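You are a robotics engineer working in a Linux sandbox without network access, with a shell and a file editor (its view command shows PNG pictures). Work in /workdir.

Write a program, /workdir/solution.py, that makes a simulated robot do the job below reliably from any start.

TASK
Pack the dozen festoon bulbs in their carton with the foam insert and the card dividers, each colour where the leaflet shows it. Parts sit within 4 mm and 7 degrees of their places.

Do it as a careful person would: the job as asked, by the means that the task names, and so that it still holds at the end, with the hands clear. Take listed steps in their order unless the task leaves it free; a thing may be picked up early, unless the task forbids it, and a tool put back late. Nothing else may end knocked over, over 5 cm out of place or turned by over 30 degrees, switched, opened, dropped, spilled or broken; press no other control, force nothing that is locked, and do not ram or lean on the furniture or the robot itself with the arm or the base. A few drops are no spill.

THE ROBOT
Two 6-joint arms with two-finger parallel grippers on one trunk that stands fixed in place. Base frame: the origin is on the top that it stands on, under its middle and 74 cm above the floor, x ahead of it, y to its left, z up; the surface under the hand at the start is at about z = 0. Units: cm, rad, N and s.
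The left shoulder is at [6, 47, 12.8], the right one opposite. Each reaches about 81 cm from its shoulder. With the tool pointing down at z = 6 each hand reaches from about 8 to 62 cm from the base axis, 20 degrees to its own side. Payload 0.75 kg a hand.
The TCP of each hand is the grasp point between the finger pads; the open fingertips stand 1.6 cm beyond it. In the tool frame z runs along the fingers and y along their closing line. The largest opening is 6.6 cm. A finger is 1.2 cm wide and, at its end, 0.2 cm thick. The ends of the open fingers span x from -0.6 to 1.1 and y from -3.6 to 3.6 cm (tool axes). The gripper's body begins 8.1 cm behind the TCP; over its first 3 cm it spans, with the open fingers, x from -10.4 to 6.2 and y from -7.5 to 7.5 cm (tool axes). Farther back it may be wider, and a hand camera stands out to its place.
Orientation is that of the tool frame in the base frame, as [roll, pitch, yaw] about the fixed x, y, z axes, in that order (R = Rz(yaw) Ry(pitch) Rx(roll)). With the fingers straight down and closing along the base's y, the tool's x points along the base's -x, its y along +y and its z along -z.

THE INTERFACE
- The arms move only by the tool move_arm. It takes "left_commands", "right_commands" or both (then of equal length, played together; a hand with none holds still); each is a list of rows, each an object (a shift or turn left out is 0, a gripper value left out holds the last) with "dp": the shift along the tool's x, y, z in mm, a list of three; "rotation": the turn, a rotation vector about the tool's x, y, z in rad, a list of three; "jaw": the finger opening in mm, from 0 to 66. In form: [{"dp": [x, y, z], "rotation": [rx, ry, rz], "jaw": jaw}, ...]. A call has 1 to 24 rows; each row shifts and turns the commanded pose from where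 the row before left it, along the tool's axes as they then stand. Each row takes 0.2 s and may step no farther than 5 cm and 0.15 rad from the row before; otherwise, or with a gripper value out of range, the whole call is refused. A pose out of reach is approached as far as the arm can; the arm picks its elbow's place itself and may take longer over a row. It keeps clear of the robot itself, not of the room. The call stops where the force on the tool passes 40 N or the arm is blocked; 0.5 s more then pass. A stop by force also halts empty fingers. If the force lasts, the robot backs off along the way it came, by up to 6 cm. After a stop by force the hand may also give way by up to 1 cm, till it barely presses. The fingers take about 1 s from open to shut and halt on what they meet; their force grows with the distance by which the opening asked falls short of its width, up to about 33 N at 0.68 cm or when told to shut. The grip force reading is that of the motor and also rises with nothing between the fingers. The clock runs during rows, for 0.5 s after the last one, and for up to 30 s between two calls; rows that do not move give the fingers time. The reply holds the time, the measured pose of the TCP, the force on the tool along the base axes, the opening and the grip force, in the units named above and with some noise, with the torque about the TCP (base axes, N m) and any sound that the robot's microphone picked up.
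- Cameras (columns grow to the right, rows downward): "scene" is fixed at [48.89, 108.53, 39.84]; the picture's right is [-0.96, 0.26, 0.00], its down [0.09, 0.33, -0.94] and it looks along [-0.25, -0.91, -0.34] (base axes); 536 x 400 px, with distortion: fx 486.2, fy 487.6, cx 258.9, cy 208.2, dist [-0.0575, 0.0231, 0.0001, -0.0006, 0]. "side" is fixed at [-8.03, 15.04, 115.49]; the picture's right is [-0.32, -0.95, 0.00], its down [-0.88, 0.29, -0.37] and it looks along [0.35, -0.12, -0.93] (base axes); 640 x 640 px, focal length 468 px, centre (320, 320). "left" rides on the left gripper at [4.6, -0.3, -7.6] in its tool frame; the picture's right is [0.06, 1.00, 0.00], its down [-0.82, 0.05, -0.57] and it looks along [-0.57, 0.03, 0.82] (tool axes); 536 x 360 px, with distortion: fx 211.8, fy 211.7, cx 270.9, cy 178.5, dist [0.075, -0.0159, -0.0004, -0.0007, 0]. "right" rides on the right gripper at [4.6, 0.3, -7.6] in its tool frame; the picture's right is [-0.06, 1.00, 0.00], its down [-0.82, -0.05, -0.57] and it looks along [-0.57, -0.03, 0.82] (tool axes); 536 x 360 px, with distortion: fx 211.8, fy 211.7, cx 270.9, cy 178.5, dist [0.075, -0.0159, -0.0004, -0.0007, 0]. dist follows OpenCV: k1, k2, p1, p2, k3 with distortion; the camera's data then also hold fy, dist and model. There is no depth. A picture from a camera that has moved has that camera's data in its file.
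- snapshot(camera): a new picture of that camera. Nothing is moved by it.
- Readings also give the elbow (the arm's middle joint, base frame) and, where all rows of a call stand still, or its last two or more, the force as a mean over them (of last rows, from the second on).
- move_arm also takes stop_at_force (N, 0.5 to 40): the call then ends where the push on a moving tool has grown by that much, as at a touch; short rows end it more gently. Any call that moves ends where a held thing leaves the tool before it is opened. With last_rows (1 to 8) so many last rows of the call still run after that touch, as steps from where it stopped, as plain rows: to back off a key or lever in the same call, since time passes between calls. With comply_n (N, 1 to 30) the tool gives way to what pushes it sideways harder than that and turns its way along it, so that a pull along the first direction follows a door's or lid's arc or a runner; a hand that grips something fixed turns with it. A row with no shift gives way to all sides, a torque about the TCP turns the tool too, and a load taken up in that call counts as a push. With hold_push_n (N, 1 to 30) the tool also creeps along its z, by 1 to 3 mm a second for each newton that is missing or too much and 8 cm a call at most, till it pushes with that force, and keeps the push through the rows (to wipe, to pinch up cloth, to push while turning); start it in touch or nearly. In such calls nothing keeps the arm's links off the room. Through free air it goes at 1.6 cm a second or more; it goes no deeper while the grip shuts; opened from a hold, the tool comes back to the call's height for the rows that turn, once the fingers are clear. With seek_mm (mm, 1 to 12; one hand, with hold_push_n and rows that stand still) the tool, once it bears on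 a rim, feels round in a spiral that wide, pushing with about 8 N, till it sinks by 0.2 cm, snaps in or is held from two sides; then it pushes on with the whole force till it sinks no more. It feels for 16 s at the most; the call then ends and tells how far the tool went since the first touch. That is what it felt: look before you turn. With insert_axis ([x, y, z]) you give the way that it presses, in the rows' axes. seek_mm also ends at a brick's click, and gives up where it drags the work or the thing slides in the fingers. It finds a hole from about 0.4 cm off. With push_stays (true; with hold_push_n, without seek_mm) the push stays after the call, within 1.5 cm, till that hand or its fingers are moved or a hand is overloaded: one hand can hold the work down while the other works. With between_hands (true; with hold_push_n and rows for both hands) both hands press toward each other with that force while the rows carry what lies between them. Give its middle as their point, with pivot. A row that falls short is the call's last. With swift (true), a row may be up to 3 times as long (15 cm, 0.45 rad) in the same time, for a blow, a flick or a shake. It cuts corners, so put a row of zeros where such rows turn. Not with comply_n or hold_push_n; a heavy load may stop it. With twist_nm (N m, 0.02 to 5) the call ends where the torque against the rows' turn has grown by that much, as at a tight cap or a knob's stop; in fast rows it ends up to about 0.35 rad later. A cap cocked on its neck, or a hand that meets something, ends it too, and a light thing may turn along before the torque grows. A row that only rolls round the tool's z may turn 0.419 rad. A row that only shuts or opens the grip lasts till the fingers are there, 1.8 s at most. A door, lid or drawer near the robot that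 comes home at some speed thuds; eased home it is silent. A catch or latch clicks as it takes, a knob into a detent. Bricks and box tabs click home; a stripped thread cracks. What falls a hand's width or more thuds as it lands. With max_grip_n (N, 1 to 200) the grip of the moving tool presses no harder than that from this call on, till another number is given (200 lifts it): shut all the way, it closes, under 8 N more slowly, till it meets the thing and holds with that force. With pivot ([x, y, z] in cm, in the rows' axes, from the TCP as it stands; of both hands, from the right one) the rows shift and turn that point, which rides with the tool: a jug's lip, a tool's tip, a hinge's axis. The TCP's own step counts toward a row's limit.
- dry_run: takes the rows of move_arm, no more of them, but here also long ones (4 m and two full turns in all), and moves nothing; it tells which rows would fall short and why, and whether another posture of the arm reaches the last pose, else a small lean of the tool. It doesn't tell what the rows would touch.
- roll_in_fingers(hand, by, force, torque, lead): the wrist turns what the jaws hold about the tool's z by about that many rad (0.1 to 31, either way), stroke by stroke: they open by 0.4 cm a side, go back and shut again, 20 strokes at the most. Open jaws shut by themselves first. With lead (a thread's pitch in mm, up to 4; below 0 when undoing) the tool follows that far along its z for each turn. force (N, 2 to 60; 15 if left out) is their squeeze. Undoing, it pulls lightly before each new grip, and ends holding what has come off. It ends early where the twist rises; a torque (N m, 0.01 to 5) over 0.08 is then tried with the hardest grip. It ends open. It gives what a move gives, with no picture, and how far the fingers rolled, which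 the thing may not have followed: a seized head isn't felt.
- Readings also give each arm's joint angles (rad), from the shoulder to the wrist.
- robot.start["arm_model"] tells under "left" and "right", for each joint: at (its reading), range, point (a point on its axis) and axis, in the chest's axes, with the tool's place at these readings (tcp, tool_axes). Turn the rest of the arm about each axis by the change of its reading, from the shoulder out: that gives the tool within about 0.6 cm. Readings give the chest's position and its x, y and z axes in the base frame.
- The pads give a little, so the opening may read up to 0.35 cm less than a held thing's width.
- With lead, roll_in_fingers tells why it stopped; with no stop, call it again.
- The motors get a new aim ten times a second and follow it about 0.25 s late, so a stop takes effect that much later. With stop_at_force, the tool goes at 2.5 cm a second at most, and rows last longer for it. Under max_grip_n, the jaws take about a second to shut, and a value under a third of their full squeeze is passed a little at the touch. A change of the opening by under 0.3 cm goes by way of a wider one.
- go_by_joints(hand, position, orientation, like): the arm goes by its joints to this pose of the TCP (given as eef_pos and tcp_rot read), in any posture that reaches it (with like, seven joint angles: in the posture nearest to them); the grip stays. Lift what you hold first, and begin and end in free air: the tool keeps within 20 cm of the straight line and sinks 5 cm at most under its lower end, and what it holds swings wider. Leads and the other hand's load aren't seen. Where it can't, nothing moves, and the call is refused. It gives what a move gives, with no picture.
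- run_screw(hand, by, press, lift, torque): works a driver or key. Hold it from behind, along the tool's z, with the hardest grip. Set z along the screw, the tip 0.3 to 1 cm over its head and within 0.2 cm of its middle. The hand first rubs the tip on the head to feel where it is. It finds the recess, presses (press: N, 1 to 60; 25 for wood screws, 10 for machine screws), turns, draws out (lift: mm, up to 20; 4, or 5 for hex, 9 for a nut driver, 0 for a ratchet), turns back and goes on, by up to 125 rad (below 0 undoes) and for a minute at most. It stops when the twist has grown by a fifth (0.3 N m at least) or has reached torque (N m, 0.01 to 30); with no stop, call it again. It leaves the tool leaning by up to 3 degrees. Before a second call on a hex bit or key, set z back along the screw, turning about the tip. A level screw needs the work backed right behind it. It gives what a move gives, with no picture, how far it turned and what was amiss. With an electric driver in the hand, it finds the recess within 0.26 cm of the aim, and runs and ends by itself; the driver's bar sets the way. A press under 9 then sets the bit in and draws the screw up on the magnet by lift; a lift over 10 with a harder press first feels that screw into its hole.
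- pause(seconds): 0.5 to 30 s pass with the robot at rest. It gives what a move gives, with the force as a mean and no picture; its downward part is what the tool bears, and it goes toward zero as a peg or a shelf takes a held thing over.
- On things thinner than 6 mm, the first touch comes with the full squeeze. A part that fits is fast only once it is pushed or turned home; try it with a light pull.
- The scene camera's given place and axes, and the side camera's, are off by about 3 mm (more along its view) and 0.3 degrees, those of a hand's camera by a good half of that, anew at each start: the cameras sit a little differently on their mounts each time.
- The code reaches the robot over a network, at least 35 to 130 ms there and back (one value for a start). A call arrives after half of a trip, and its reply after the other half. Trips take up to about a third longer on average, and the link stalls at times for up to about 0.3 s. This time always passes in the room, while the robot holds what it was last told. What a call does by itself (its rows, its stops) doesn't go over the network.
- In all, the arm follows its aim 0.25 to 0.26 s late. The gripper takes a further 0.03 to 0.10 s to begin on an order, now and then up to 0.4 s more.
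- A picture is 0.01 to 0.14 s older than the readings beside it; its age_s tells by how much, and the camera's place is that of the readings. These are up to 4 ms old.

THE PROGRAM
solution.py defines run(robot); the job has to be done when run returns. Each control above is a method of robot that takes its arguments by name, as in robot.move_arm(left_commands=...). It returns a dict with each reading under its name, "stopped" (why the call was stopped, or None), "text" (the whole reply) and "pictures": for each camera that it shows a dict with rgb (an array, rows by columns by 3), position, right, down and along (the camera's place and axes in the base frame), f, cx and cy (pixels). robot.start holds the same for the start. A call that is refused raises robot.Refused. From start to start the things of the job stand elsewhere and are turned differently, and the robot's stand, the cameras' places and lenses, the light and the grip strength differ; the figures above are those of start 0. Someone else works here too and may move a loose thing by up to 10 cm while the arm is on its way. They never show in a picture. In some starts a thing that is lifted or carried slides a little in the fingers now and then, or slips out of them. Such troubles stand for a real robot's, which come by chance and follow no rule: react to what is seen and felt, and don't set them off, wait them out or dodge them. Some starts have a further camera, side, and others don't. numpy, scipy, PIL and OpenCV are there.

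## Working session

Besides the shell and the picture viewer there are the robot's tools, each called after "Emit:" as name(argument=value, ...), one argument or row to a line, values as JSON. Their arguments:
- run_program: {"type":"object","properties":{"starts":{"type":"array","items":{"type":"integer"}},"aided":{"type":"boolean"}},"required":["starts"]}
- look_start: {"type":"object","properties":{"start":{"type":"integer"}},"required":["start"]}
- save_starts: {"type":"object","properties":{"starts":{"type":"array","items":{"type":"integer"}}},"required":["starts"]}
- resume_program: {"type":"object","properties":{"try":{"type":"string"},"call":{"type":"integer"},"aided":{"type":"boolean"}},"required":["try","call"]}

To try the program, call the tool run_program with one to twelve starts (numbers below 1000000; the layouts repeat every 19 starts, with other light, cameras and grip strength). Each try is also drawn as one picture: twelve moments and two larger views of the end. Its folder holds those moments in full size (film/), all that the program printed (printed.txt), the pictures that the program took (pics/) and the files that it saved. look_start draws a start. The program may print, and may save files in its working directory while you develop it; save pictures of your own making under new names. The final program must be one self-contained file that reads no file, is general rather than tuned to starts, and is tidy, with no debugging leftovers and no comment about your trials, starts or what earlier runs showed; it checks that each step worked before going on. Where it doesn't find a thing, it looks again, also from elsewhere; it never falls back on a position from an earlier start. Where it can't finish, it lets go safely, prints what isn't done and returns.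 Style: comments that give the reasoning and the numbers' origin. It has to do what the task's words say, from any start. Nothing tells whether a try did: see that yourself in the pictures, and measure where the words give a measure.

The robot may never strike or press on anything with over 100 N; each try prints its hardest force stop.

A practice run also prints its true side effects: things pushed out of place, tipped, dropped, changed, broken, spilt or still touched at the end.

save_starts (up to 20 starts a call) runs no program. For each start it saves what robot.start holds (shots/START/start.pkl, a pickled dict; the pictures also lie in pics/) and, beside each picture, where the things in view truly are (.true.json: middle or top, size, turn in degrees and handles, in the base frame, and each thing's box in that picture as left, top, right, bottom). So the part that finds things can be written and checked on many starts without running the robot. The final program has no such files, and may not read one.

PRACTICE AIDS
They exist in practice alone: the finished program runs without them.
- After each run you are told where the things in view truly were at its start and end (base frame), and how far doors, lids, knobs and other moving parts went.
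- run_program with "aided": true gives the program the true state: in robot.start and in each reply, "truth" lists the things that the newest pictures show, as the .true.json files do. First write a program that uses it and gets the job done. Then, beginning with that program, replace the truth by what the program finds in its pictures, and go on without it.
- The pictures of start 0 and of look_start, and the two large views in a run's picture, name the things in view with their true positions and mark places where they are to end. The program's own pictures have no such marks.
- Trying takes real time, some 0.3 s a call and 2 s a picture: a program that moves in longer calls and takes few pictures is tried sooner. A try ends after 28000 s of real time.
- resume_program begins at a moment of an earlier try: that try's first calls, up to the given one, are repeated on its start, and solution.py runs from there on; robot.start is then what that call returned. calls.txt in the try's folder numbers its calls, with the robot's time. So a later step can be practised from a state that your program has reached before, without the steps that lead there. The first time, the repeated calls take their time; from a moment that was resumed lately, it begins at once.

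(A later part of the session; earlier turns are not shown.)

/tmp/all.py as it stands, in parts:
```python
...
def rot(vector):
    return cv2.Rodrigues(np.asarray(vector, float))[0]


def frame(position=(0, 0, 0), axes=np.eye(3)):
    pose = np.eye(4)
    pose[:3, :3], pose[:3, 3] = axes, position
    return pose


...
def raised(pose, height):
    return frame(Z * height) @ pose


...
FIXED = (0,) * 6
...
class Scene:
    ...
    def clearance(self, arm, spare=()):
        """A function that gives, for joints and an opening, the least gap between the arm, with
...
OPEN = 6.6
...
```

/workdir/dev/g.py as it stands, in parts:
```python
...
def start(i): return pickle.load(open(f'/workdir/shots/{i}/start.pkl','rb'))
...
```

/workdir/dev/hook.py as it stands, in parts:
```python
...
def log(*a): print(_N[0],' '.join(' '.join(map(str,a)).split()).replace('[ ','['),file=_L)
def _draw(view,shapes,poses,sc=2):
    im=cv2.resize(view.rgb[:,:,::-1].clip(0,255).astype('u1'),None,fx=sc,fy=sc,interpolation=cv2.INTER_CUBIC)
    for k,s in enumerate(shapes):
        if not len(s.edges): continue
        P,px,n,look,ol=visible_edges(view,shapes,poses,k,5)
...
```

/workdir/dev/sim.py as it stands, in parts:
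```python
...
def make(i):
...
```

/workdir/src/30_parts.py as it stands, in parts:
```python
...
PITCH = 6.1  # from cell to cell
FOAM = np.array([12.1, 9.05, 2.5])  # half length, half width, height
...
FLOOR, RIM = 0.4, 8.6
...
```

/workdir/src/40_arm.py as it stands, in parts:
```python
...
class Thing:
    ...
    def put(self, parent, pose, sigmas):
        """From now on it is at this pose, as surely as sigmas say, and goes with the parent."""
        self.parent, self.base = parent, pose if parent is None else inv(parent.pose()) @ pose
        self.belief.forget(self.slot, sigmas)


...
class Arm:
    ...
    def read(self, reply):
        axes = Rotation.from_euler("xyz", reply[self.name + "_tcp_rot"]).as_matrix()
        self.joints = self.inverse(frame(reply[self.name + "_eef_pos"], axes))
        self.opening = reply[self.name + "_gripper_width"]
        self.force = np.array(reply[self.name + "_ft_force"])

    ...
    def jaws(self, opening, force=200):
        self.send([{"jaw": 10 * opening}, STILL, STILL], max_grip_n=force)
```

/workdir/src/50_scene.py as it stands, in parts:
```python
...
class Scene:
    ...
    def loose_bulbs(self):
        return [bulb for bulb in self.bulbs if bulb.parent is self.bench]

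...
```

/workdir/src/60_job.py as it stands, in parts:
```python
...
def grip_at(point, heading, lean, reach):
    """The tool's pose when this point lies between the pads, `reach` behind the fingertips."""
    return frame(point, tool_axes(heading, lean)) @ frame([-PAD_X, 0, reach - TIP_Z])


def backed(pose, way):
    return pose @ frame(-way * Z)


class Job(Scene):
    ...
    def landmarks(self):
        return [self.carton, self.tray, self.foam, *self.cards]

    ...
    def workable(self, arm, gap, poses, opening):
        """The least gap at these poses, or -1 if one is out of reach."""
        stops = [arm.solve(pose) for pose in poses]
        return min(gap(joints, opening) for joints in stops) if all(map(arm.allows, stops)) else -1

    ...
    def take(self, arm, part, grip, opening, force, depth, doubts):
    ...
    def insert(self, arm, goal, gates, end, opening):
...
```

```bash
cd /workdir; cat src/50_scene.py src/55_ways.py
```

```text
# ---------------------------------------------------------------------------
# Finding and following things
# ---------------------------------------------------------------------------


FIXED = (0,) * 6


def flat(shift, turn):
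    """Doubts about a thing that lies on the table."""
    return [shift, shift, 0.02, 0.001, 0.001, turn]


class Scene:
    def __init__(self, robot):
        self.robot, self.belief, self.things = robot, Belief(), []
        self.left, self.right = self.arms = [Arm(robot, name, self.belief) for name in ("left", "right")]
        self.left.other, self.right.other = self.right, self.left
        self.cameras = {name: Thing(self.belief, name, None, None, View(picture).told, [0.3, 0.3, 0.6] + [0.006] * 3)
                        for name, picture in robot.start["pictures"].items() if name in ("scene", "side")}
        self.casts = {name: colour_cast(picture["rgb"]) for name, picture in robot.start["pictures"].items()}
        self.fixed = sorted(self.cameras, reverse=True)
        self.cameras.update(left=self.left.camera, right=self.right.camera)
        self.feet = self.add("robot", robot_base_shape([arm.shoulder for arm in self.arms]))
        self.bench = self.add("bench", furniture_shape())
        self.carton = self.add("carton", carton_shape(), self.bench)
        self.tray = self.add("tray", tray_shape(), self.bench, np.eye(4), flat(0.2, 0.008))
        self.rack = Thing(self.belief, "rack", None, self.bench, np.eye(4), flat(0.2, 0.008))
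        self.cards = [self.add("long divider" if k < 2 else "short divider", card_shape(LONG if k < 2 else SHORT),
                               self.rack, frame([0, y, RACK_FLOOR]), [0.1, 0.04, 0.02, 0.03, 0.001, 0.004])
                      for k, y in enumerate(RACK_Y)]
        self.leaflet = self.add("leaflet", leaflet_shape(), self.bench, frame([30, 0, 0]))
        self.foam = None
        self.bulbs = []

    def add(self, *description):
        self.things.append(Thing(self.belief, *description))
        return self.things[-1]

    def picture(self, name, taken=None):
        view = View((taken or self.robot.snapshot(camera=name))["pictures"][name], self.casts[name])
        view.camera = self.cameras[name]
        if view.camera.parent:
            view.camera.parent.fingers.shape.blot_out(view, inv(view.camera.pose()) @ view.camera.parent.pose())
        return view

    def fit(self, views, things, least=0.45):
        """Correct the belief by these things' edges. Gives, for each thing that is in view, the
        share of its edges that was met. One that meets under the least is left out of the fit."""
        everything = self.things + [arm.fingers for arm in self.arms]
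        things, shares = list(things), {}

        def shape_in(view, thing):
            if thing.parent is view.camera.parent and thing not in self.things or thing in things:
                # The own fingers tell how the camera sits on its hand.
                return thing.shape.seen_from((inv(thing.pose()) @ view.camera.pose())[:3, 3])
            return thing.shape.as_cover()

        def poses_at(state):
            cameras = inv([view.camera.pose(state) for view in views])
            return cameras[:, None] @ np.array([thing.pose(state) for thing in everything])

        for view in views:  # lens and light shift the edges a little, and differently in each picture
            self.belief.doubt(view.camera.slot, [0.005] * 3 + [0.0003] * 3)
        while things:
            sights = [(view, [shape_in(view, thing) for thing in everything]) for view in views]
            mean, cov, tally = align(sights, poses_at, self.belief.mean, self.belief.cov)
            tally = {thing: tally[:, everything.index(thing)].sum(0) for thing in things}
            shares.update({thing: met / count for thing, (met, count) in tally.items() if count >= 8})
            things = [thing for thing, (met, count) in tally.items() if met >= least * count]
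            if len(things) == len(tally):
                self.belief.mean, self.belief.cov = mean, cov
                break
        return shares

    def look(self, names, things, least=0.45):
        return self.fit([self.picture(name) for name in names], things, least)

    def spot_bench(self, views):
        """Put the carton and the racked dividers where their outline covers the most brown."""
        solid = Shape()
        solid.box(-CARTON_OUT + 2 * Z, CARTON_OUT + RIM * Z)
        solid.box([-SHORT[0], RACK_Y[0], 2], [SHORT[0], RACK_Y[-1], 5])
        probes = []
        for view in views:
            pixels = np.mgrid[4:view.free.shape[1]:7, 4:view.free.shape[0]:7].reshape(2, -1).T
            pixels = pixels[view.shows(pixels)]
            camera = view.camera.pose()
            probes.append((camera[:3, 3], apply(camera, 300 * view.rays(pixels)), cardness(sample(view.rgb, pixels)) - 0.5))

        def cover(place):
            return sum(brown[solid.hides(eye - place, ends - place)].sum() for eye, ends, brown in probes)

        best = max(itertools.product(range(18, 52, 3), range(-24, 25, 3), [0]), key=cover)
        best = max(best + np.mgrid[-2:3, -2:3, :1].reshape(3, -1).T, key=cover)
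        self.bench.put(None, frame(best), [1.5, 1.5, 0, 0, 0, 0.05])

    def spot_foam(self, views):
        """Put the foam where its top's edges match best in these pictures, laid flat on its plane."""
        cell = 0.25
        ground = np.mgrid[5:75:cell, 5:85:cell, FOAM[2]:FOAM[2] + 1][..., 0].transpose(1, 2, 0)
        slopes = 0
        for view in views:
            points = apply(inv(view.camera.pose()), ground)
            pixels = view.project(points)
            light = cv2.GaussianBlur(np.log(sample(view.rgb, pixels).min(2) + 30), (0, 0), 1)
            slope = np.stack(np.gradient(light), -1) * (view.shows(pixels) & (points[..., 2] > 1))[..., None]
            slopes = slopes + np.float32(cv2.GaussianBlur(slope / (norm(slope, axis=2, keepdims=True) + 0.03), (0, 0), 1.2))
        edges = foam_shape().edges
        half, found = int(16 / cell), []
        for yaw in np.arange(60) * np.pi / 60:
            axes = rot(Z * yaw)
            pattern = np.zeros((2 * half + 1, 2 * half + 1, 2), np.float32)
            spots = np.int32(np.round(edges[:, :3] @ axes[:2].T / cell)) + half
            np.add.at(pattern, tuple(spots.T), -edges[:, 6:9] @ axes[:2].T / len(edges))
            match = cv2.matchTemplate(slopes, pattern, cv2.TM_CCORR)
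            row, column = np.unravel_index(match.argmax(), match.shape)
            found.append((match.max(), frame(ground[row + half, column + half] * [1, 1, 0], axes)))
        self.foam = self.foam or self.add("foam insert", foam_shape())
        self.foam.put(None, max(found, key=lambda pair: pair[0])[1], flat(0.8, 0.05))

    def spot_leaflet(self, views):
        """Put the leaflet where it is brightest inside its rim, compared with outside."""
        rim = self.leaflet.shape.edges[::10]
        probes = np.array([rim[:, :3] + way * rim[:, 6:9] for way in (-0.8, 0.8, 2)])
        lean = rot(-Y * np.pi / 3)
        poses = self.bench.pose() @ np.array([frame([x, y, 0.5], rot(Z * yaw) @ lean) for x, y, yaw in itertools.product(
            range(12, 25), range(-14, 18), np.linspace(-0.2, 0.2, 9))])
        contrast = 0
        for view in views:
            seen = inv(view.camera.pose()) @ poses
            pixels = view.project(probes @ seen[:, None, :3, :3].swapaxes(2, 3) + seen[:, None, None, :3, 3])
            light = np.log(sample(view.rgb.min(2), pixels) + 20)
            step = np.tanh(4 * (light[:, 0] - light[:, 1:].max(1)))
            contrast = contrast + ((step - 0.2) * view.shows(pixels).all(1)).sum(1)
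        self.leaflet.put(self.bench, poses[contrast.argmax()], [0.6] * 3 + [0.025] * 3)
        # The sheet is no precise part, so nothing else is corrected by it.
        kept = self.belief.mean.copy(), self.belief.cov.copy()
        share = self.fit(views, [self.leaflet]).get(self.leaflet, 0)
        found = inv(self.bench.pose()) @ self.leaflet.pose()
        self.belief.mean, self.belief.cov = kept
        self.leaflet.put(self.bench, self.bench.pose() @ found, FIXED)
        return share

    def sees(self, view, points, size, camera=None, spare=()):
        """Which balls of this size round these points the camera sees, from its place or another."""
        camera = view.camera.pose() if camera is None else camera
        seen = apply(inv(camera), points)
        around = seen[:, None] + size * np.array([X, -X, Y, -Y])
        clear = view.shows(view.project(around)).all(1) & (seen[:, 2] > 3)
        for thing in self.things:
            if thing not in spare:
                back = inv(thing.pose())
                clear &= ~thing.shape.hides(apply(back, camera[:3, 3]), apply(back, points))
        return clear

    def colours_at(self, view, points):
        pixels = view.project(apply(inv(view.camera.pose()), points))
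        return glassness(sample(view.rgb, pixels)) * view.shows(pixels)[..., None]

    def read_chart(self, view):
        """The colours in the leaflet's view from above, far row first, or None."""
        dots = np.array([[row, column, 0] for row in (1, 0, -1) for column in (1.5, 0.5, -0.5, -1.5)]) * CHART_PITCH
        shifts = np.mgrid[-2:2.1:0.2, -2:2.1:0.2, :1].reshape(3, -1).T
        spots = CHART + shifts[:, None, None] + dots[:, None] + 0.45 * np.array([X, -X, Y, -Y])
        shown = self.colours_at(view, apply(self.leaflet.pose(), spots)).mean(2)
        shown = shown[shown.max(2).sum(1).argmax()]
        # A bulb in front of the chart would colour the corners between the dots too.
        corners = CHART + shifts[:, None, None] + dots[:, None] + CHART_PITCH / 2 * np.array([X + Y, -X - Y])
        return list(shown.argmax(1)) if shown.max(1).min() > 0.7 else None

    def loose_bulbs(self):
        return [bulb for bulb in self.bulbs if bulb.parent is self.bench]

    def spot_bulbs(self, view):
        """Bring the list of loose bulbs up to date with a picture from a hand."""
        camera, bench = view.camera.pose(), self.bench.pose()
        for bulb in self.loose_bulbs():
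            probes = bulb.pose()[:3, 3] + np.r_[np.eye(3), -np.eye(3)]
            if (self.sees(view, probes, 0.5, spare=[bulb]).all()
                    and self.colours_at(view, probes)[:, bulb.shape.colour].mean() < 0.25):
                self.drop(bulb)
        for colour, ray, angle in find_globes(view):
            way = GLOBE / np.sin(angle)
            centre, ray = apply(camera, ray * way), camera[:3, :3] @ ray
            place = apply(inv(bench), centre)
            if way > 42 or not 0.5 < centre[2] < 8 or place[1] > 45 or (abs(place) < CARTON_OUT + 1)[:2].all():
                continue
            bulb = next((bulb for bulb in self.bulbs if bulb.shape.colour == colour
                         and norm(bulb.pose()[:3, 3] - centre) < 4.4), None)
            if bulb is None:
                bulb = self.add(COLOURS[colour] + " bulb", BulbShape(colour), self.bench)
                self.bulbs.append(bulb)
            elif bulb.parent is not self.bench or way > bulb.seen_from and norm(np.cross(bulb.pose()[:3, 3] - centre, ray)) < 1:
                continue
            bulb.seen_from, axes = way, np.eye(3)
            if centre[2] < 3.9:  # halfway between a lying and a standing bulb's height
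                lying = [rot(Z * yaw) @ rot(Y * LYING) for yaw in np.arange(72) * np.pi / 36]
                neck = np.array([[0, side, -along] for side in (-1, 0, 1) for along in (2.4, 2.9)])
                axes = max(lying, key=lambda axes: self.colours_at(view, centre + neck @ axes.T)[:, colour].sum())
            height = GLOBE if centre[2] < 3.9 else STEM + 0.1
            bulb.put(self.bench, frame(centre + ray * (height - centre[2]) / ray[2], axes), FIXED)

    def drop(self, bulb):
        self.belief.forget(bulb.slot, FIXED)
        self.things.remove(bulb)
        self.bulbs.remove(bulb)

    # Room to move

    def clearance(self, arm, spare=()):
        """A function that gives, for joints and an opening, the least gap between the arm, with
        what it holds, and everything but the spared things."""
        others = [(thing.shape, inv(thing.pose())) for thing in self.things if thing not in (*spare, arm.held)]
        partner = arm.other.balls(arm.other.joints)
        load = arm.held.shape.skin() if arm.held else np.zeros((0, 4))
        in_hand = inv(arm.pose()) @ arm.held.pose() if arm.held else np.eye(4)

        def gap(joints, opening=None):
            carried = np.c_[apply(arm.pose(None, joints) @ in_hand, load[:, :3]), load[:, 3]]
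            balls = np.r_[arm.balls(joints, opening), carried]
            gaps = [(shape.distance(apply(back, balls[:, :3])) - balls[:, 3]).min() for shape, back in others]
            pairs = [(balls[13:], balls[:5])] + [(balls, partner)] * (arm.other not in spare)
            return min(gaps + [(cdist(a[:, :3], b[:, :3]) - a[:, 3:] - b[:, 3]).min() - 1.5 for a, b in pairs])

        return gap

    def travel(self, arm, pose):
        """Take the tool to a pose by the shortest way that keeps clear of everything."""
        gap, ends = self.clearance(arm), [arm.joints, arm.solve(pose)]
        tight = [(arm.pose(None, joints)[:3, 3], gap(joints)) for joints in ends]
        nodes = list(ends)
        for joints, pull, height in itertools.product(np.linspace(*ends, 5), (0, 0.5, 1), (0, 5, 11, 18)):
            drawn_in = joints + pull * (arm.home - joints) * [0, 1, 1, 1, 1, 0]
            nodes += [arm.inverse(raised(arm.forward(drawn_in)[0], height))]
        nodes += [np.r_[arm.home[:5], joints[5]] for joints in ends]
        nodes = np.array(ends + [joints for joints in nodes[2:] if arm.allows(joints)])

        @functools.lru_cache(None)
        def free(a, b):
            # 2.5 cm of room, except close to an end that has less.
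            for joints in np.linspace(nodes[a], nodes[b], int(abs(nodes[b] - nodes[a]).max() / 0.03) + 3)[1:]:
                place = arm.pose(None, joints)[:3, 3]
                if gap(joints) < min(2.5, *(least - 0.3 + 0.2 * norm(place - end) for end, least in tight)):
                    return False
            return True

        lengths = cdist(nodes, nodes, w=[1, 1, 1, 0.3, 0.3, 0.1]) + 0.1
        while True:
            previous, route = dijkstra(lengths, indices=0, return_predecessors=True)[1], [1]
            if previous[1] < 0:
                raise Trouble(f"the {arm.name} arm finds no free way")
            while route[0]:
                route.insert(0, previous[route[0]])
            blocked = next((leg for leg in zip(route, route[1:]) if not free(*leg)), None)
            if not blocked:
                break
            lengths[blocked] = np.inf
        for node in route[1:]:
            arm.swing(nodes[node])

    def viewpoint(self, arm, target, options, spare=()):
        """The first free pose from which the hand's camera sees the target past its fingers.
        An option is a heading, a lean and a distance."""
        gap = self.clearance(arm, spare)
        for heading, lean, distance in options:
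            axes = tool_axes(heading, lean)
            pose = frame(target - axes @ (arm.mount[:3, 3] + distance * rot(-0.22 * Y) @ Z), axes)
            joints = arm.solve(pose)
            if arm.allows(joints) and gap(joints) > 3:
                return pose
        return None
```

```bash
cd /workdir; cat src/60_job.py; cat dev/hook.py dev/sim.py dev/build.sh
```

```text
# ---------------------------------------------------------------------------
# The job
# ---------------------------------------------------------------------------

OPEN = 6.6
CARRY = RIM + 2  # the height of a carried part's lowest point


def grip_at(point, heading, lean, reach):
    """The tool's pose when this point lies between the pads, `reach` behind the fingertips."""
    return frame(point, tool_axes(heading, lean)) @ frame([-PAD_X, 0, reach - TIP_Z])


def backed(pose, way):
    return pose @ frame(-way * Z)


class Job(Scene):
    def find_bench(self):
        views = [self.picture(name, self.robot.start) for name in self.fixed + ["left", "right"]]
        self.spot_bench(views)
        self.spot_foam(views[:-2])
        for view in views:
            self.fit([view], self.landmarks())
        self.spot_leaflet(views)

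    def landmarks(self):
        return [self.carton, self.tray, self.foam, *self.cards]

    def survey(self):
        arm = self.right
        ground = apply(self.bench.pose(), np.mgrid[-34:WALL_AHEAD:3, WALL_RIGHT + 3:22:3, STEM:STEM + 1].reshape(3, -1).T)
        gap = self.clearance(arm)
        poses = [self.bench.pose() @ frame([x, y, 24], tool_axes(heading, lean)) for x, y, heading, lean in itertools.product(
            range(-24, 25, 8), range(-44, 9, 13), (0, 1.57), (0, 0.3))]
        poses = [pose for pose in poses if arm.allows(arm.solve(pose)) and gap(arm.solve(pose)) > 3]
        view = self.picture(arm.name)
        while True:
            self.fit([view], self.landmarks())
            self.spot_bulbs(view)
            ground = ground[~(self.sees(view, ground, 2) & (norm(ground - view.camera.pose()[:3, 3], axis=1) < 39))]
            if len(self.bulbs) >= 12:
                return
            gains = [(self.sees(view, ground, 2, pose @ arm.mount) & (norm(ground - (pose @ arm.mount)[:3, 3], axis=1) < 39)).sum() for pose in poses]
            if max(gains) == 0:
                return
            self.travel(arm, poses.pop(np.argmax(gains)))
            view = self.picture(arm.name)

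    def watch(self, arm, heading):
        """Put the idle hand where its camera sees what the other one lowers into the carton."""
        options = itertools.product(heading * np.array([1, 1.2, 1.4, 0.8]), (0.85, 0.7), (34, 38))
        pose = self.viewpoint(arm, apply(self.bench.pose(), [0, 0, 7]), options, [arm.other])
        if norm(arm.miss(pose, [0 * Z, 9 * X])) > 3:
            self.travel(arm, pose)

    def workable(self, arm, gap, poses, opening):
        """The least gap at these poses, or -1 if one is out of reach."""
        stops = [arm.solve(pose) for pose in poses]
        return min(gap(joints, opening) for joints in stops) if all(map(arm.allows, stops)) else -1

    def choose(self, arm, part, grips, goals, opening):
        """The first of the grips (in the part's frame), and a goal for it, that the arm can make."""
        gap = self.clearance(arm, (part, arm.other))
        for grip, goal in itertools.product(grips, goals):
            ends = part.pose(), self.bench.pose() @ goal
            poses = [raised(pose, height) @ grip for pose in ends for height in (0, CARRY - pose[2, 3])]
            if self.workable(arm, gap, poses, opening) > 0.5:
                return grip, goal
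        return None

    def take(self, arm, part, grip, opening, force, depth, doubts):
        tips = np.array([[PAD_X, side * opening / 2, TIP_Z] for side in (-1, 1)])
        self.travel(arm, backed(part.pose() @ grip, 10))
        for way in (depth + 2, depth + 0.6):
            self.belief.doubt(part.slot, doubts)
            self.look([arm.name], {*self.landmarks(), part})
            arm.steer(backed(part.pose() @ grip, way), tips, 0.2)
        arm.jaws(opening)
        arm.steer(part.pose() @ grip, tips, 0.08)
        self.look([arm.name], {*self.landmarks(), part})
        arm.steer(part.pose() @ grip, tips, 0.08)
        arm.jaws(0, force)
        part.put(arm, part.pose(), [0.1, 0.1, 0.1, 0.015, 0.015, 0.015])
        arm.held = part
        self.look([arm.name], [part])
        arm.slide(raised(arm.pose(), 4), 1)
        arm.slide(raised(arm.pose(), CARRY + 0.5 - apply(part.pose(), part.shape.feet)[:, 2].min()))

    def track(self, arm):
        """Look at the held part with both hands. It may have slid between the pads."""
        part, views = arm.held, [self.picture(arm.name), self.picture(arm.other.name)]
        pad = inv(part.pose()) @ arm.pose() @ frame([PAD_X, 0, 0.6])
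        moves = np.array([six_of(pad @ small_move(step) @ inv(pad)) for step in 1e-4 * np.eye(6)]).T / 1e-4
        before, results = (self.belief.mean, self.belief.cov), []
        for bonus, sigmas in ((0.07, [0.02, 0.01, 0.02, 0.003, 0.005, 0.003]), (0, [0.4, 0.02, 0.6, 0.02, 0.08, 0.02])):
            self.belief.mean, self.belief.cov = (array.copy() for array in before)
            self.belief.cov[part.slot, part.slot] += (moves * sigmas) @ (moves * sigmas).T
            share = self.fit(views, {*self.landmarks(), part}).get(part, 0)
            results.append((share + bonus, self.belief.mean, self.belief.cov))
        share, self.belief.mean, self.belief.cov = max(results, key=lambda result: result[0])
        return share

    def aim(self, arm, goal, level):
        """The tool's pose that holds the part over its goal with its feet at this level, and the feet."""
        in_hand, feet = inv(arm.pose()) @ arm.held.pose(), arm.held.shape.feet
        pose = self.bench.pose() @ goal
        return raised(pose, level - apply(pose, feet)[0, 2]) @ inv(in_hand), apply(in_hand, feet)

    def lower(self, arm, goal, level):
        pose, feet = self.aim(arm, goal, level)
        for _ in range(3):
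            arm.steer(pose, feet, 0.1, 1)
            if arm.force[2] > 9:
                break
        return -arm.miss(pose, feet)[:, 2].mean()

    def insert(self, arm, goal, gates, end, opening):
        part = arm.held
        self.travel(arm, self.aim(arm, goal, CARRY)[0])
        self.track(arm)
        for gate in gates:
            self.lower(arm, goal, gate + 0.6)
            self.track(arm)
            arm.steer(*self.aim(arm, goal, gate + 0.35), 0.07)
            self.lower(arm, goal, gate - 0.5)
        self.lower(arm, goal, end)
        self.track(arm)
        arm.jaws(opening)
        arm.held = None
        part.put(self.carton, self.bench.pose() @ goal, [0.12, 0.12, 0.3, 0.02, 0.02, 0.01])
        arm.slide(raised(arm.pose(), RIM + 7 - arm.pose()[2, 3]))
        arm.jaws(OPEN)
        self.look([arm.name, arm.other.name], {*self.landmarks(), part})
        print(part.name, six_of(inv(self.bench.pose() @ goal) @ part.pose()).round(2))

    def move_card(self, arm, card, grip, goal, gate):
        self.watch(arm.other, np.sign(arm.shoulder[1]) * (0.8 if gate < 5 else 1.3))
        self.take(arm, card, grip, 1.6, 20, 1.7, [0.05, 0.02, 0, 0.01, 0, 0])
        self.insert(arm, goal, [RIM, gate], goal[2, 3], 1.6)

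    def place_foam(self):
        grips = [grip_at([a * PITCH, b * PITCH, FOAM[2]], h, 0, 1.1)
                 for b in (0, -1, 1) for a in (0, -1, 1) for h in (-np.pi / 2, np.pi / 2)]
        goals = [frame(FLOOR * Z, rot(Z * turn)) for turn in (-np.pi / 2, np.pi / 2)]
        grip, goal = self.choose(self.left, self.foam, grips, goals, 4.8)
        self.watch(self.right, 1.3)
        self.take(self.left, self.foam, grip, 5.5, 20, 1.1, flat(0.1, 0.01))
        self.insert(self.left, goal, [RIM], FLOOR, 4.8)

    def place_cards(self):
        for card, x in zip(self.cards, (0.5, -0.5)):
            grips = [grip_at([-a * PITCH, 0, LONG[2]], 0, lean, 1.7) for a in (0.5, 1.5) for lean in (0.3, 0.45)]
            goal = frame([x * PITCH, 0, FLOOR + FOAM[2] - GROOVE_DEPTH], rot(-Z * np.pi / 2))
            self.move_card(self.left, card, *self.choose(self.left, card, grips, [goal], 1.6), 2.9)
        for card, y in zip(self.cards[2:], (-1, 0, 1)):
            grips = [grip_at([0, 0, SHORT[2]], 0, lean, 1.7) for lean in (0.3, 0.45, 0.55)]
            goal, relay = (frame([0, k * PITCH, FLOOR + FOAM[2]]) for k in (y, 1))
            plan = self.choose(self.left, card, grips, [goal], 1.6)
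            self.move_card(self.left, card, *(plan or self.choose(self.left, card, grips, [relay], 1.6)), 7.3)
            if not plan:
                self.move_card(self.right, card, *self.choose(self.right, card, grips, [goal], 1.6), 7.3)

    def plan_bulb(self, arm, bulb, cell):
        gap = self.clearance(arm, (bulb, arm.other))
        for lean in (0.2, 0.35, 0.5, 0.65, 0.8, 0, -0.2):
            grip = grip_at(0 * Z, 0, lean, 1.0)
            for heading in np.pi / 4 * np.array([1, 3, -1, -3]):
                goal = frame(cell, rot(Z * heading))
                poses = [raised(self.bench.pose() @ goal, height) @ grip for height in (1.6, CARRY)]
                if self.workable(arm, gap, poses, 4.9) > 0:
                    break
            else:
                continue
            options = []
            for turn in np.arange(24) * np.pi / 12:
                pose = bulb.pose() @ frame(0 * Z, rot(Z * turn)) @ grip
                room = self.workable(arm, gap, [pose, backed(pose, 3), backed(pose, 10), raised(pose, CARRY)], OPEN)
                joints = arm.solve(pose)
                options.append((min(room, 1.5) - 0.1 * abs(joints[5]) - 0.3 * abs(joints[3]), room, turn))
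            _, room, turn = max(options)
            if room > 0.5:
                bulb.put(self.bench, bulb.pose() @ frame(0 * Z, rot(Z * turn)), FIXED)
                return grip, goal
        return None

    def place_bulbs(self):
        arm = self.right
        self.watch(self.left, -1.0)
        self.travel(arm, self.viewpoint(arm, apply(self.leaflet.pose(), CHART), itertools.product((0, 0.5, 1), (0.2, 0.4), (26, 30))))
        view = self.picture("right")
        self.fit([view], self.landmarks())
        chart = self.read_chart(view)
        self.survey()
        print(chart, len(self.bulbs))
        middle = (inv(self.bench.pose()) @ self.foam.pose())[:3, 3]
        cells = [np.array([middle[0] + row * PITCH, middle[1] + column * PITCH, FLOOR + STEM]) for row in (1, 0, -1) for column in (1.5, 0.5, -0.5, -1.5)]
        for colour, cell in zip(chart, cells):
            for bulb in self.loose_bulbs():
                plan = bulb.shape.colour == colour and self.plan_bulb(arm, bulb, cell)
                if plan:
                    self.take(arm, bulb, plan[0], OPEN, 10, 3, [0.5, 0.5, 0.3, 0, 0, 0])
                    self.insert(arm, plan[1], [FLOOR + FOAM[2]], FLOOR + 1.5, 4.9)
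                    bulb.put(self.carton, bulb.pose(), FIXED)
                    break
            else:
                print("no plan", colour, cell)


def run(robot):
    job = Job(robot)
    job.find_bench()
    job.place_foam()
    job.place_cards()
    job.place_bulbs()


# ===== DEV HOOK (not in the final program) =====
import time as _time, traceback as _tb, pickle as _pk, os as _os
np.set_printoptions(precision=2,suppress=True,linewidth=200)
_L=open('log.txt','w',buffering=1);_N=[0];_LAST={};_T0=_time.time()
def log(*a): print(_N[0],' '.join(' '.join(map(str,a)).split()).replace('[ ','['),file=_L)
def _draw(view,shapes,poses,sc=2):
    im=cv2.resize(view.rgb[:,:,::-1].clip(0,255).astype('u1'),None,fx=sc,fy=sc,interpolation=cv2.INTER_CUBIC)
    for k,s in enumerate(shapes):
        if not len(s.edges): continue
        P,px,n,look,ol=visible_edges(view,shapes,poses,k,5)
        if not len(P): continue
        w,su=edge_candidates(view,px,n,look,ol,6);m=(su*np.exp(-.5*(w/.7)**2)).max(1)
        for p,a in zip(px,m): cv2.circle(im,tuple((((p+.5)*sc-.5)*16).astype(int).tolist()),20,(0,255,0) if a>.12 else (255,0,255),-1,cv2.LINE_AA,4)
    return im
_align=align
def align(sights,poses_at,mean,cov):
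    r=_align(sights,poses_at,mean,cov);_LAST.setdefault('a',(sights,poses_at(r[0])));return r
def _six(T):
    s=six_of(T);s[3:]=Rotation.from_matrix(T[:3,:3]).as_euler('xyz',degrees=True);return s
_fit=Scene.fit
def _s6(T): return ' '.join('%.2f'%x for x in _six(T)[:3])+' / '+' '.join('%.1f'%x for x in _six(T)[3:])
def _f(self,views,things,*a,**k):
    _LAST.pop('a',None);rel=lambda t:inv(self.bench.pose())@t.pose()
    watch=[m.held for m in self.arms if m.held]or[x for x in [views[0].camera.parent] if x]+[t for t in things if hasattr(t.shape,'colour')][:1];b=[rel(x) for x in watch]
    r=_fit(self,views,things,*a,**k)
    log('FIT','+'.join(v.camera.name[:2] for v in views),' '.join(f'{t.name[:2]}{100*r[t]:.0f}' for t in self.things if t in r),*[f'| {x.name[:5]} {_s6(rel(x))} d{rel(x)[:3,3]-p[:3,3]} {np.degrees(norm(six_of(inv(p)@rel(x))[3:])):.1f}' for x,p in zip(watch,b)])
    if 'a' in _LAST:
        for (v,shp),p in zip(*_LAST['a']): cv2.imwrite(f'o{_N[0]:04d}_{v.camera.name}.jpg',_draw(v,shp,p),[1,85])
    return r
Scene.fit=_f
def _trace(cls,name):
    f=getattr(cls,name)
    def g(self,*a,**k):
        log('>',name,*[x.name if hasattr(x,'name') else x for x in a if hasattr(x,'name') or isinstance(x,(int,float,str))],'t=%.0f'%(_time.time()-_T0))
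        try: return f(self,*a,**k)
        except Trouble as e: log('TROUBLE in',name,e);raise
    setattr(cls,name,g)
for _n in [n for n in vars(Job) if n[0]!='_' and n not in('landmarks','cell','packed','aim','workable') and callable(getattr(Job,n))]+['travel']: _trace(Job,_n)
_steer=Arm.steer
def _s(self,pose,points,*a,**k):
    n=_N[0];r=_steer(self,pose,np.array(points),*a,**k);m=self.miss(pose,points);log('steer',_N[0]-n,'miss',m.mean(0),'max %.2f'%norm(m,axis=1).max(),'F',self.force);return r
Arm.steer=_s
_follow=Arm.follow
def _fo(self,path,*a,**k):
    _follow(self,path,*a,**k);log('  mv',self.name,len(path),'dq',(path[-1]-self.joints)*1e3,'dp',self.forward(path[-1])[0][:3,3]-self.forward(self.joints)[0][:3,3],'F',self.force,'w',self.opening)
Arm.follow=_fo
class _Robot:
    def __init__(s,r): s.r=r;s.start=r.start;s.Refused=r.Refused;s.rec=[]
    def __getattr__(s,n):
        def f(**k):
            r=getattr(s.r,n)(**k);_N[0]+=1;s.rec.append((n,k,{a:b for a,b in r.items() if a!='pictures'}))
            ex=[l for l in r['text'].split('\n') if not l.startswith(('left','right','chest','clock'))] if n!='snapshot' else []
            if ex or r.get('stopped'): log('!!',r.get('stopped'),ex)
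            if n=='move_arm' and any('jaw' in x for h in('left','right') for x in k.get(h+'_commands',[])): log('jaw',[(r[h+'_gripper_width'],r[h+'_gripper_force']) for h in('left','right') if h+'_commands' in k])
            return r
        return f
_init=Scene.__init__
def _i(self,robot): _LAST['job']=self;_init(self,robot)
Scene.__init__=_i
_run=run
def run(robot):
    R=_Robot(robot)
    try: _run(R)
    except Exception: print(_tb.format_exc()[-900:]);log(_tb.format_exc())
    j=_LAST['job']
    for t in j.things: log('END',t.name,_six(inv(j.bench.pose())@t.pose()))
    log('bench',_six(j.bench.pose()));_pk.dump(R.rec,open('rec.pkl','wb'));print('calls',_N[0],'real %.0f s'%(_time.time()-_T0))
# kinematic dry run: no pictures after the start, perfect moves; tests planning only
import lib1
from lib1 import *
class Dry(Fake):
    def __init__(s,i):
        s.start=start(i);s.r={k:v for k,v in s.start.items()};s.n=0;s.rows=0
        s.T={h:frame(s.r[h+'_eef_pos'],Rotation.from_euler('xyz',s.r[h+'_tcp_rot']).as_matrix()) for h in('left','right')}
    def snapshot(s,camera): return s.start
    def move_arm(s,**k):
        s.n+=1
        for h in s.T:
            for row in k.get(h+'_commands',[]):
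                dp,ro=np.array(row.get('dp',[0,0,0]))/10,row.get('rotation',[0,0,0]);assert norm(dp)<5 and norm(ro)<.15
                s.T[h]=s.T[h]@frame(dp,rot(ro));s.rows+=1
                if 'jaw' in row: s.r[h+'_gripper_width']=row['jaw']/10 or s.width
            s.r[h+'_eef_pos']=s.T[h][:3,3];s.r[h+'_tcp_rot']=Rotation.from_matrix(s.T[h][:3,:3]).as_euler('xyz')
        return s.r
def make(i):
    R=Dry(i);J=Job(R);V=[J.picture(n,R.start) for n in J.fixed+['left','right']]
    J.spot_bench(V);J.spot_foam(V[:-2])
    for v in V: J.fit([v],J.landmarks())
    J.spot_leaflet(V)
    J.fit=lambda views,things,least=0:{t:1 for t in things};J.picture=lambda n,t=None:V[-1];J.spot_bulbs=lambda v:None
    J.read_chart=lambda v:[0,1,2,3,2,3,0,1,1,0,3,2]
    for c,p,ax in pickle.load(open('bulbs.pkl','rb'))[i%19]:
        b=J.add(COLOURS[c]+' bulb',BulbShape(c),J.bench,frame(p-origin(i)-[0,3,0],ax));b.seen_from=30;J.bulbs.append(b)
    tk=J.take
    def take(arm,part,*a,**k): R.width={'f':3.44,'l':.19,'s':.19}.get(part.name[0],4.4);return tk(arm,part,*a,**k)
    J.take=take
    return R,J
if __name__=='__main__':
  for i in map(int,sys.argv[1:]):
    R,J=make(i);t=time.time();_p=print;lib1.print=lambda *a:a[0]=='no plan' and _p(*a)
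    try: J.place_foam();J.place_cards();J.place_bulbs();print(i,'ok',R.n,R.rows,'%.0f s'%(time.time()-t))
    except Exception as e:
        import traceback;print(i,[f.name for f in traceback.extract_tb(e.__traceback__)],repr(e))
#!/bin/bash
cd /workdir; cat src/*.py > solution.py; [ "$1" = final ] || cat dev/hook.py >> solution.py; python3 -m py_compile solution.py && wc -l solution.py
```

View /workdir/start0/pics/000_side.png

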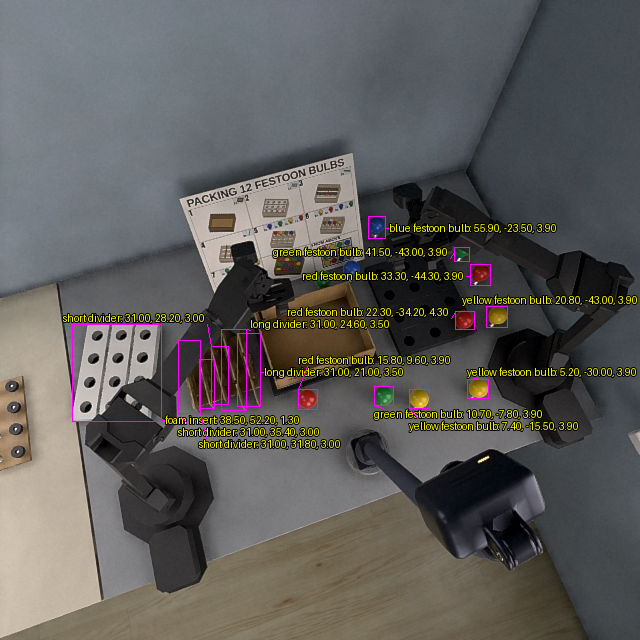

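View /workdir/start0/pics/000_right.png

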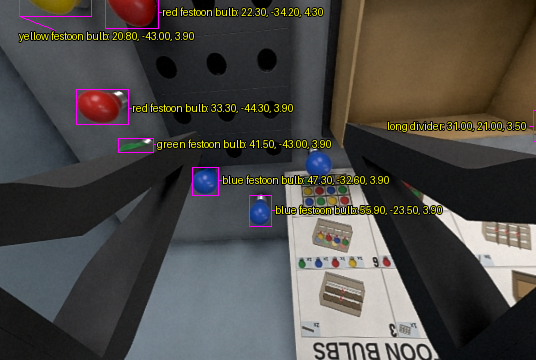

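```bash
cd /workdir; cat dev/lib1.py dev/g.py dev/m.py dev/t8.py; ls runs/010_start0 | head -30; cat shots/5/pics/*right*.true.json | head -c 1500
```

```text
import sys,time;sys.path.insert(0,'/workdir/dev')
from g import *
from m import montage
import glob as _g
open('/tmp/all.py','w').write(_s:=''.join(open(f).read() for f in sorted(_g.glob('/workdir/src/*.py'))));exec(compile(_s,'/tmp/all.py','exec'))
np.set_printoptions(precision=3,suppress=True,linewidth=170)
def draw(view,shapes,poses,sc=2):
    im=cv2.resize(view.rgb[:,:,::-1].clip(0,255).astype('u1'),None,fx=sc,fy=sc,interpolation=cv2.INTER_CUBIC)
    for k,s in enumerate(shapes):
        if not len(s.edges): continue
        P,px,n,look,ol=visible_edges(view,shapes,poses,k,5)
        if not len(P): continue
        w,su=edge_candidates(view,px,n,look,ol,6);m=(su*np.exp(-.5*(w/.7)**2)).max(1)
        for p,a in zip(px,m): cv2.circle(im,tuple((((p+.5)*sc-.5)*16).astype(int).tolist()),14,(0,255,0) if a>.12 else (255,0,255),-1,cv2.LINE_AA,4)
    cv2.drawContours(im,[(c*sc).astype('i4') for c in cv2.findContours(view.free,1,1)[0]],-1,(255,128,0),1)
    return im
IMS=[]
_align=align
def align(sights,poses_at,mean,cov):
    r=_align(sights,poses_at,mean,cov)
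    if DRAW:
        for (v,shp),p in zip(sights,poses_at(r[0])): IMS.append(draw(v,shp,p,DRAW))
    return r
DRAW=0
class Fake:
    class Refused(Exception): pass
    def __init__(s,i): s.start=start(i)
def sh(d): return ' '.join(f'{t.name[:2]}{v:.2f}' for t,v in d.items())
import pickle,json,glob,numpy as np,cv2
def start(i): return pickle.load(open(f'/workdir/shots/{i}/start.pkl','rb'))
def truth(i):
    T={}
    for f in glob.glob(f'/workdir/shots/{i}/pics/*.true.json'):
        for t in json.load(open(f))['things']: T[(t['name'],tuple(t['centre']))]=t
    return [T[k] for k in sorted(T)]
def loadpic(f):
    d=json.load(open(f.replace('.png','.json'))); d['rgb']=cv2.imread(f)[:,:,::-1].copy(); return d
def proj(p,X):
    X=np.asarray(X,float);R=np.array([p['right'],p['down'],p['along']]);c=(X-p['position'])@R.T
    x=c[...,0]/c[...,2];y=c[...,1]/c[...,2];k1,k2,p1,p2,k3=p.get('dist',[0]*5);r=x*x+y*y;g=1+k1*r+k2*r*r+k3*r**3
    return np.stack([p['f']*(x*g+2*p1*x*y+p2*(r+2*x*x))+p['cx'],p.get('fy',p['f'])*(y*g+p1*(r+2*y*y)+2*p2*x*y)+p['cy']],-1)
def ortho(p,x0,x1,y0,y1,z,res):
    xs=np.arange(x1,x0,-res);ys=np.arange(y1,y0,-res)
    X,Y=np.meshgrid(xs,ys,indexing='ij');uv=proj(p,np.stack([X,Y,X*0+z],-1)).astype('f4')
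    return cv2.remap(p['rgb'],uv[...,0],uv[...,1],cv2.INTER_CUBIC)[:,:,::-1].copy()
def origin(i):
    c=min([t['centre'] for t in truth(i) if t['name']=='long divider'],key=lambda c:c[1]); return np.array([c[0],c[1]-21.,0])
# montage: m.py out cols scale files...
import sys,cv2,numpy as np,os
def montage(ims,cols,sc=1,labels=None):
    ims=[cv2.resize(i,None,fx=sc,fy=sc,interpolation=cv2.INTER_CUBIC if sc>1 else cv2.INTER_AREA) for i in ims]
    if labels:
        for i,l in zip(ims,labels): cv2.putText(i,str(l),(3,i.shape[0]-5),0,0.45,(0,255,255),1)
    h=max(i.shape[0] for i in ims);w=max(i.shape[1] for i in ims)
    ims=[cv2.copyMakeBorder(i,0,h-i.shape[0],0,w-i.shape[1],0) for i in ims]
    while len(ims)%cols: ims.append(np.zeros_like(ims[0]))
    return np.vstack([np.hstack(ims[i:i+cols]) for i in range(0,len(ims),cols)])
if __name__=='__main__':
    fs=sys.argv[4:]
    cv2.imwrite(sys.argv[1],montage([cv2.imread(f) for f in fs],int(sys.argv[2]),float(sys.argv[3]),[os.path.basename(f) for f in fs]))
# all 12 bulbs per layout from truth + side pictures -> bulbs.pkl
from lib1 import *
out={}
for i in range(19):
    B=[]
    for t in truth(i)+truth(i+19):
        if 'bulb' in t['name']:
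            c=COLOURS.index(t['name'].split()[0]);p=np.array(t['centre'])
            if not any(norm(p[:2]-q[1][:2])<3 for q in B): B.append([c,p+1.65*Z*(t['tilt']<20),np.eye(3),t])
    for j in(i,i+19):
      S=Scene(Fake(j))
      for cam in('side',):
        v=S.picture(cam,start(j));G=np.mgrid[0:72:.25,-62:25:.25,5.55:6][...,0].transpose(1,2,0);g=S.colours_at(v,G).astype('f4')
        k=cv2.getStructuringElement(2,(17,17)).astype('f4');g=cv2.filter2D(g,-1,k/k.sum())
        for c in range(4):
            while sum(b[0]==c for b in B)<3:
                m=g[...,c]*(cdist(G.reshape(-1,3)[:,:2],[b[1][:2] for b in B]).min(1).reshape(G.shape[:2])>5)
                if m.max()<(.7 if j<19 else .4): break
                B.append([c,G.reshape(-1,3)[m.argmax()],np.eye(3),None])
    for b in B:
        if b[3] and b[3]['tilt']>20: print(i,b[3])
    print(i,len(B),[(b[0],b[1][:2].tolist()) for b in B if not b[3]]);out[i]=[b[:3] for b in B]
pickle.dump(out,open('bulbs.pkl','wb'))
calls.txt
film
film.png
log.txt
o0000_left.jpg
o0000_right.jpg
o0000_scene.jpg
o0000_side.jpg
o0005_right.jpg
o0006_left.jpg
o0008_left.jpg
o0013_left.jpg
o0015_left.jpg
o0018_left.jpg
o0019_scene.jpg
o0026_left.jpg
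o0027_right.jpg
o0030_left.jpg
o0031_right.jpg
o0033_left.jpg
o0034_right.jpg
o0038_left.jpg
o0039_right.jpg
o0043_left.jpg
o0044_right.jpg
o0048_left.jpg
o0049_right.jpg
o0055_right.jpg
o0056_left.jpg
o0058_left.jpg
{"time_s": 0.0, "things": [{"name": "foam insert", "centre": [35.9, 46.9, 1.3], "size": [24.2, 18.1, 2.5], "yaw": -98.0, "tilt": 0, "foot_top_z": [0.0, 2.5]}, {"name": "long divider", "centre": [36.0, 19.6, 3.5], "size": [24.2, 0.3, 5.4], "yaw": 0.0, "tilt": 0, "foot_top_z": [0.8, 6.2], "box": [520, 124, 554, 158]}, {"name": "long divider", "centre": [36.0, 16.0, 3.5], "size": [24.2, 0.3, 5.4], "yaw": 0.0, "tilt": 0, "foot_top_z": [0.8, 6.2], "box": [505, 87, 555, 159]}, {"name": "short divider", "centre": [36.0, 30.4, 3.0], "size": [18.1, 0.3, 4.4], "yaw": 0.0, "tilt": 0, "foot_top_z": [0.8, 5.2]}, {"name": "short divider", "centre": [36.0, 26.8, 3.0], "size": [18.1, 0.3, 4.4], "yaw": 0.0, "tilt": 0, "foot_top_z": [0.8, 5.2]}, {"name": "short divider", "centre": [36.0, 23.2, 3.0], "size": [18.1, 0.3, 4.4], "yaw": 0.0, "tilt": 0, "foot_top_z": [0.8, 5.2]}, {"name": "red festoon bulb", "centre": [55.9, -50.0, 3.9], "size": [4.5, 4.5, 7.8], "yaw": 112.0, "tilt": 0, "foot_top_z": [0.0, 7.8], "box": [70, 225, 106, 246]}, {"name": "yellow festoon bulb", "centre": [34.1, -32.0, 4.3], "size": [4.5, 4.5, 7.8], "yaw": -81.0, "tilt": 0, "foot_top_z": [0.4, 8.2], "box": [106, 83, 158, 127]}, {"name": "green festoon bulb", "centre": [17.3, -14.8, 3.9], "size": [4.5, 4.5, 7.8], "yaw": -50.0, "tilt": 0, "foot_top_z": [0.0, 7.8]}, {"name": "blue festoon bulb", "centre": [38.6, -45.9, 3.9], "size": [4.5, 4.5, 7.8], "yaw": 54.0, "tilt": 0, "foot_top_z": [0.0, 7.8], "box": [11, 120, 80, 164]},
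```

```bash
cd /workdir/dev; cat > t9.py <<'EOF'
# for every bulb of every layout: best clearance per lean, for both arms; and per cell feasibility per lean
from sim import *
LE=(-0.6,-0.4,-0.2,0,0.2,0.35,0.5,0.65,0.8,1.0)
def packed(J):
    J.foam.put(J.carton,J.bench.pose()@frame(FLOOR*Z,rot(Z*np.pi/2)),FIXED)
    for c,x in zip(J.cards,(.5,-.5)): c.put(J.carton,J.bench.pose()@frame([x*PITCH,0,1.9],rot(-Z*np.pi/2)),FIXED)
    for c,y in zip(J.cards[2:],(-1,0,1)): c.put(J.carton,J.bench.pose()@frame([0,y*PITCH,2.9]),FIXED)
if __name__=='__main__':
  for i in map(int,sys.argv[1:]):
    R,J=make(i);packed(J);arm=J.right;print('layout',i,J.bench.pose()[:2,3])
    for b in J.bulbs:
        gap=J.clearance(arm,(b,arm.other));o=[]
        for lean in LE:
            grip=grip_at(0*Z,0,lean,1.0);best=-1
            for turn in np.arange(24)*np.pi/12:
                pose=b.pose()@frame(0*Z,rot(Z*turn))@grip
                best=max(best,J.workable(arm,gap,[pose,backed(pose,3),backed(pose,6),raised(pose,5)],OPEN))
            o.append(best)
        if min(o[4:7])<1: print('  ',b.name[:3],b.pose()[:2,3].round(0),' '.join('%4.1f'%x for x in o))
EOF
export OMP_NUM_THREADS=1; (python3 t9.py 0 1 2 3 4 5 6 7 8 9 > /tmp/a.txt & python3 t9.py 10 11 12 13 14 15 16 17 18 > /tmp/b.txt; wait); cat /tmp/a.txt /tmp/b.txt
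```

```text
layout 0 [30.552  3.412]
   yel [  5. -30.]  4.5  2.5 -1.0 -1.0 -1.0  0.5  3.8  4.5  4.5  4.6
   gre [44. -3.] -0.1 -0.2  0.2 -1.0  0.3 -0.2 -0.1 -0.1 -0.1 -1.0
layout 1 [36.003  3.024]
   gre [ 15. -30.]  4.5  4.1  1.4 -1.0  0.9  3.3  4.5  4.5  4.5  4.6
layout 2 [35.877  3.164]
   yel [ 15. -33.]  4.0  2.6 -1.0 -1.0 -1.0  1.3  3.9  4.2  3.1  3.2
   gre [49. -6.] -0.1 -0.4  0.4 -1.0  0.5 -0.2 -0.3 -0.1  0.0 -0.3
layout 3 [36.24  -2.478]
layout 4 [36.348 -2.473]
   yel [ 67. -43.]  2.5  3.5 -1.0 -1.0 -1.0  1.8  2.9  1.7  0.9  0.2
layout 5 [35.845 -2.286]
   red [ 21. -47.]  0.8  0.8  0.9  0.9  0.9  0.8  0.8  0.6  0.6 -1.0
layout 6 [35.775  3.049]
   blu [ 61. -18.]  1.9  1.7 -1.0 -1.0 -1.0  0.3  1.1  1.7  1.0 -0.2
   yel [ 19. -34.]  4.2  4.4  1.4 -1.0  0.9  3.4  4.5  4.1  3.4  2.4
layout 7 [36.142 -2.333]
   yel [ 64. -27.]  4.5  4.5 -1.0 -1.0 -1.0  3.6  4.5  4.5  4.5  4.4
layout 8 [36.143 -7.299]
   gre [ 67. -36.]  2.6  2.5 -1.0 -1.0 -1.0  1.7  2.7  2.5  1.8  1.5
layout 9 [35.966 -2.103]
   gre [49. -5.] -0.3 -0.2 -0.3 -1.0 -1.0 -0.3 -0.1 -0.3 -0.3 -0.7
layout 10 [36.152 -1.75 ]
   gre [ 50. -10.] -0.1 -0.1  0.4 -1.0  0.5 -0.1 -0.1 -0.1 -0.0 -0.7
layout 11 [30.986  3.501]
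   yel [ 61. -19.]  2.3  3.4  4.5 -1.0 -1.0  2.6  2.7  1.7  1.0  0.3
layout 12 [36.097  3.324]
   blu [ 66. -23.]  4.5  4.5 -1.0 -1.0 -1.0 -1.0  3.9  4.5  4.5  4.6
layout 13 [35.902 -2.155]
   red [  8. -32.]  0.8  0.8  0.9 -1.0  0.9  0.8  0.8  0.8  0.9  1.0
layout 14 [35.807 -1.971]
   red [ 34. -19.]  1.2  1.6  1.0  0.9  1.0  1.4  1.6  1.2  1.3  1.0
   yel [ 15. -46.]  1.3  1.9  0.3 -1.0 -0.4  0.8  0.1  0.0 -0.1 -1.0
   yel [ 42. -19.]  0.9  0.9  0.9  0.9  0.9  0.9  0.9  0.9  0.9  0.8
layout 15 [36.054 -6.997]
   red [ 13. -39.]  3.3  3.3  1.9 -0.1  0.7  1.9  2.5  2.3  2.3  2.2
   yel [ 16. -51.]  2.7  3.0  1.6  0.0  0.4  1.8  1.9  1.4  0.7 -0.1
   yel [ 66. -37.]  4.2  4.1  3.5 -1.0  0.0  2.7  4.1  4.5  4.5  4.6
   blu [49. -2.] -0.2 -0.2 -1.0 -1.0 -1.0 -0.3 -0.1 -0.3 -0.2 -0.9
layout 16 [35.971 -2.102]
   blu [ 15. -39.]  2.6  3.6  2.4  0.0  1.0  2.5  3.3  2.3  1.9  1.2
   gre [ 69. -25.]  3.4 -1.0 -1.0 -1.0 -1.0 -1.0  1.3  3.2  3.5  2.9
layout 17 [35.651 -2.235]
   yel [ 14. -39.]  1.4  2.2  1.4 -1.0  0.7  1.5  1.9  1.4  1.1  0.4
   blu [ 49. -11.] -0.2 -0.2  0.2  1.1  0.3 -0.2 -0.1 -0.1 -0.4 -0.6
layout 18 [35.702 -1.911]
   blu [  8. -31.]  4.2  3.5  1.4 -1.0  0.8  2.9  3.7  4.2  4.3  4.2
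```

```bash
cd /workdir; python3 - <<'EOF'
import re
s=open('src/60_job.py').read()
s=s.replace("poses, opening) > 0.5:\n                return grip","poses, opening) > 0.1:\n                return grip")
s=s.replace("{*self.landmarks(), part}","self.landmarks(part)")
s=s.replace("""    def landmarks(self):
        return [self.carton, self.tray, self.foam, *self.cards]""","""    def landmarks(self, *more):
        return list(dict.fromkeys([self.carton, self.tray, self.foam, *self.cards, *more]))""")
s=s.replace("""                    self.take(arm, bulb, plan[0], OPEN, 10, 3, [0.5, 0.5, 0.3, 0, 0, 0])
                    self.insert(arm, plan[1], [FLOOR + FOAM[2]], FLOOR + 1.5, 4.9)
""","""                    left = len(self.loose_bulbs())
                    try:
                        self.take(arm, bulb, plan[0], OPEN, {3: 15, 2: 22, 1: 33}.get(left, 10), 3, [0.5, 0.5, 0.3, 0, 0, 0])
                        self.insert(arm, plan[1], [FLOOR + FOAM[2]], FLOOR + 1.5, 4.9)
                    except Trouble as trouble:
                        print(trouble)
                        arm.held = None
                        arm.jaws(OPEN)
""")
s=s.replace("        print(part.name, six","        log(part.name, six")
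open('src/60_job.py','w').write(s)
EOF
dev/build.sh; python3 -c "
import pickle;s=pickle.load(open('shots/0/start.pkl','rb'));print(s['arm_model']['right']['range'])"
```

```text
1437 solution.py
[[-3.05433, 3.05433], [-1.81514, 1.22173], [0.0, 0.0], [0.03491, 3.10669], [-3.05433, 3.05433], [-1.8326, 2.19911], [-3.05433, 3.05433]]
```

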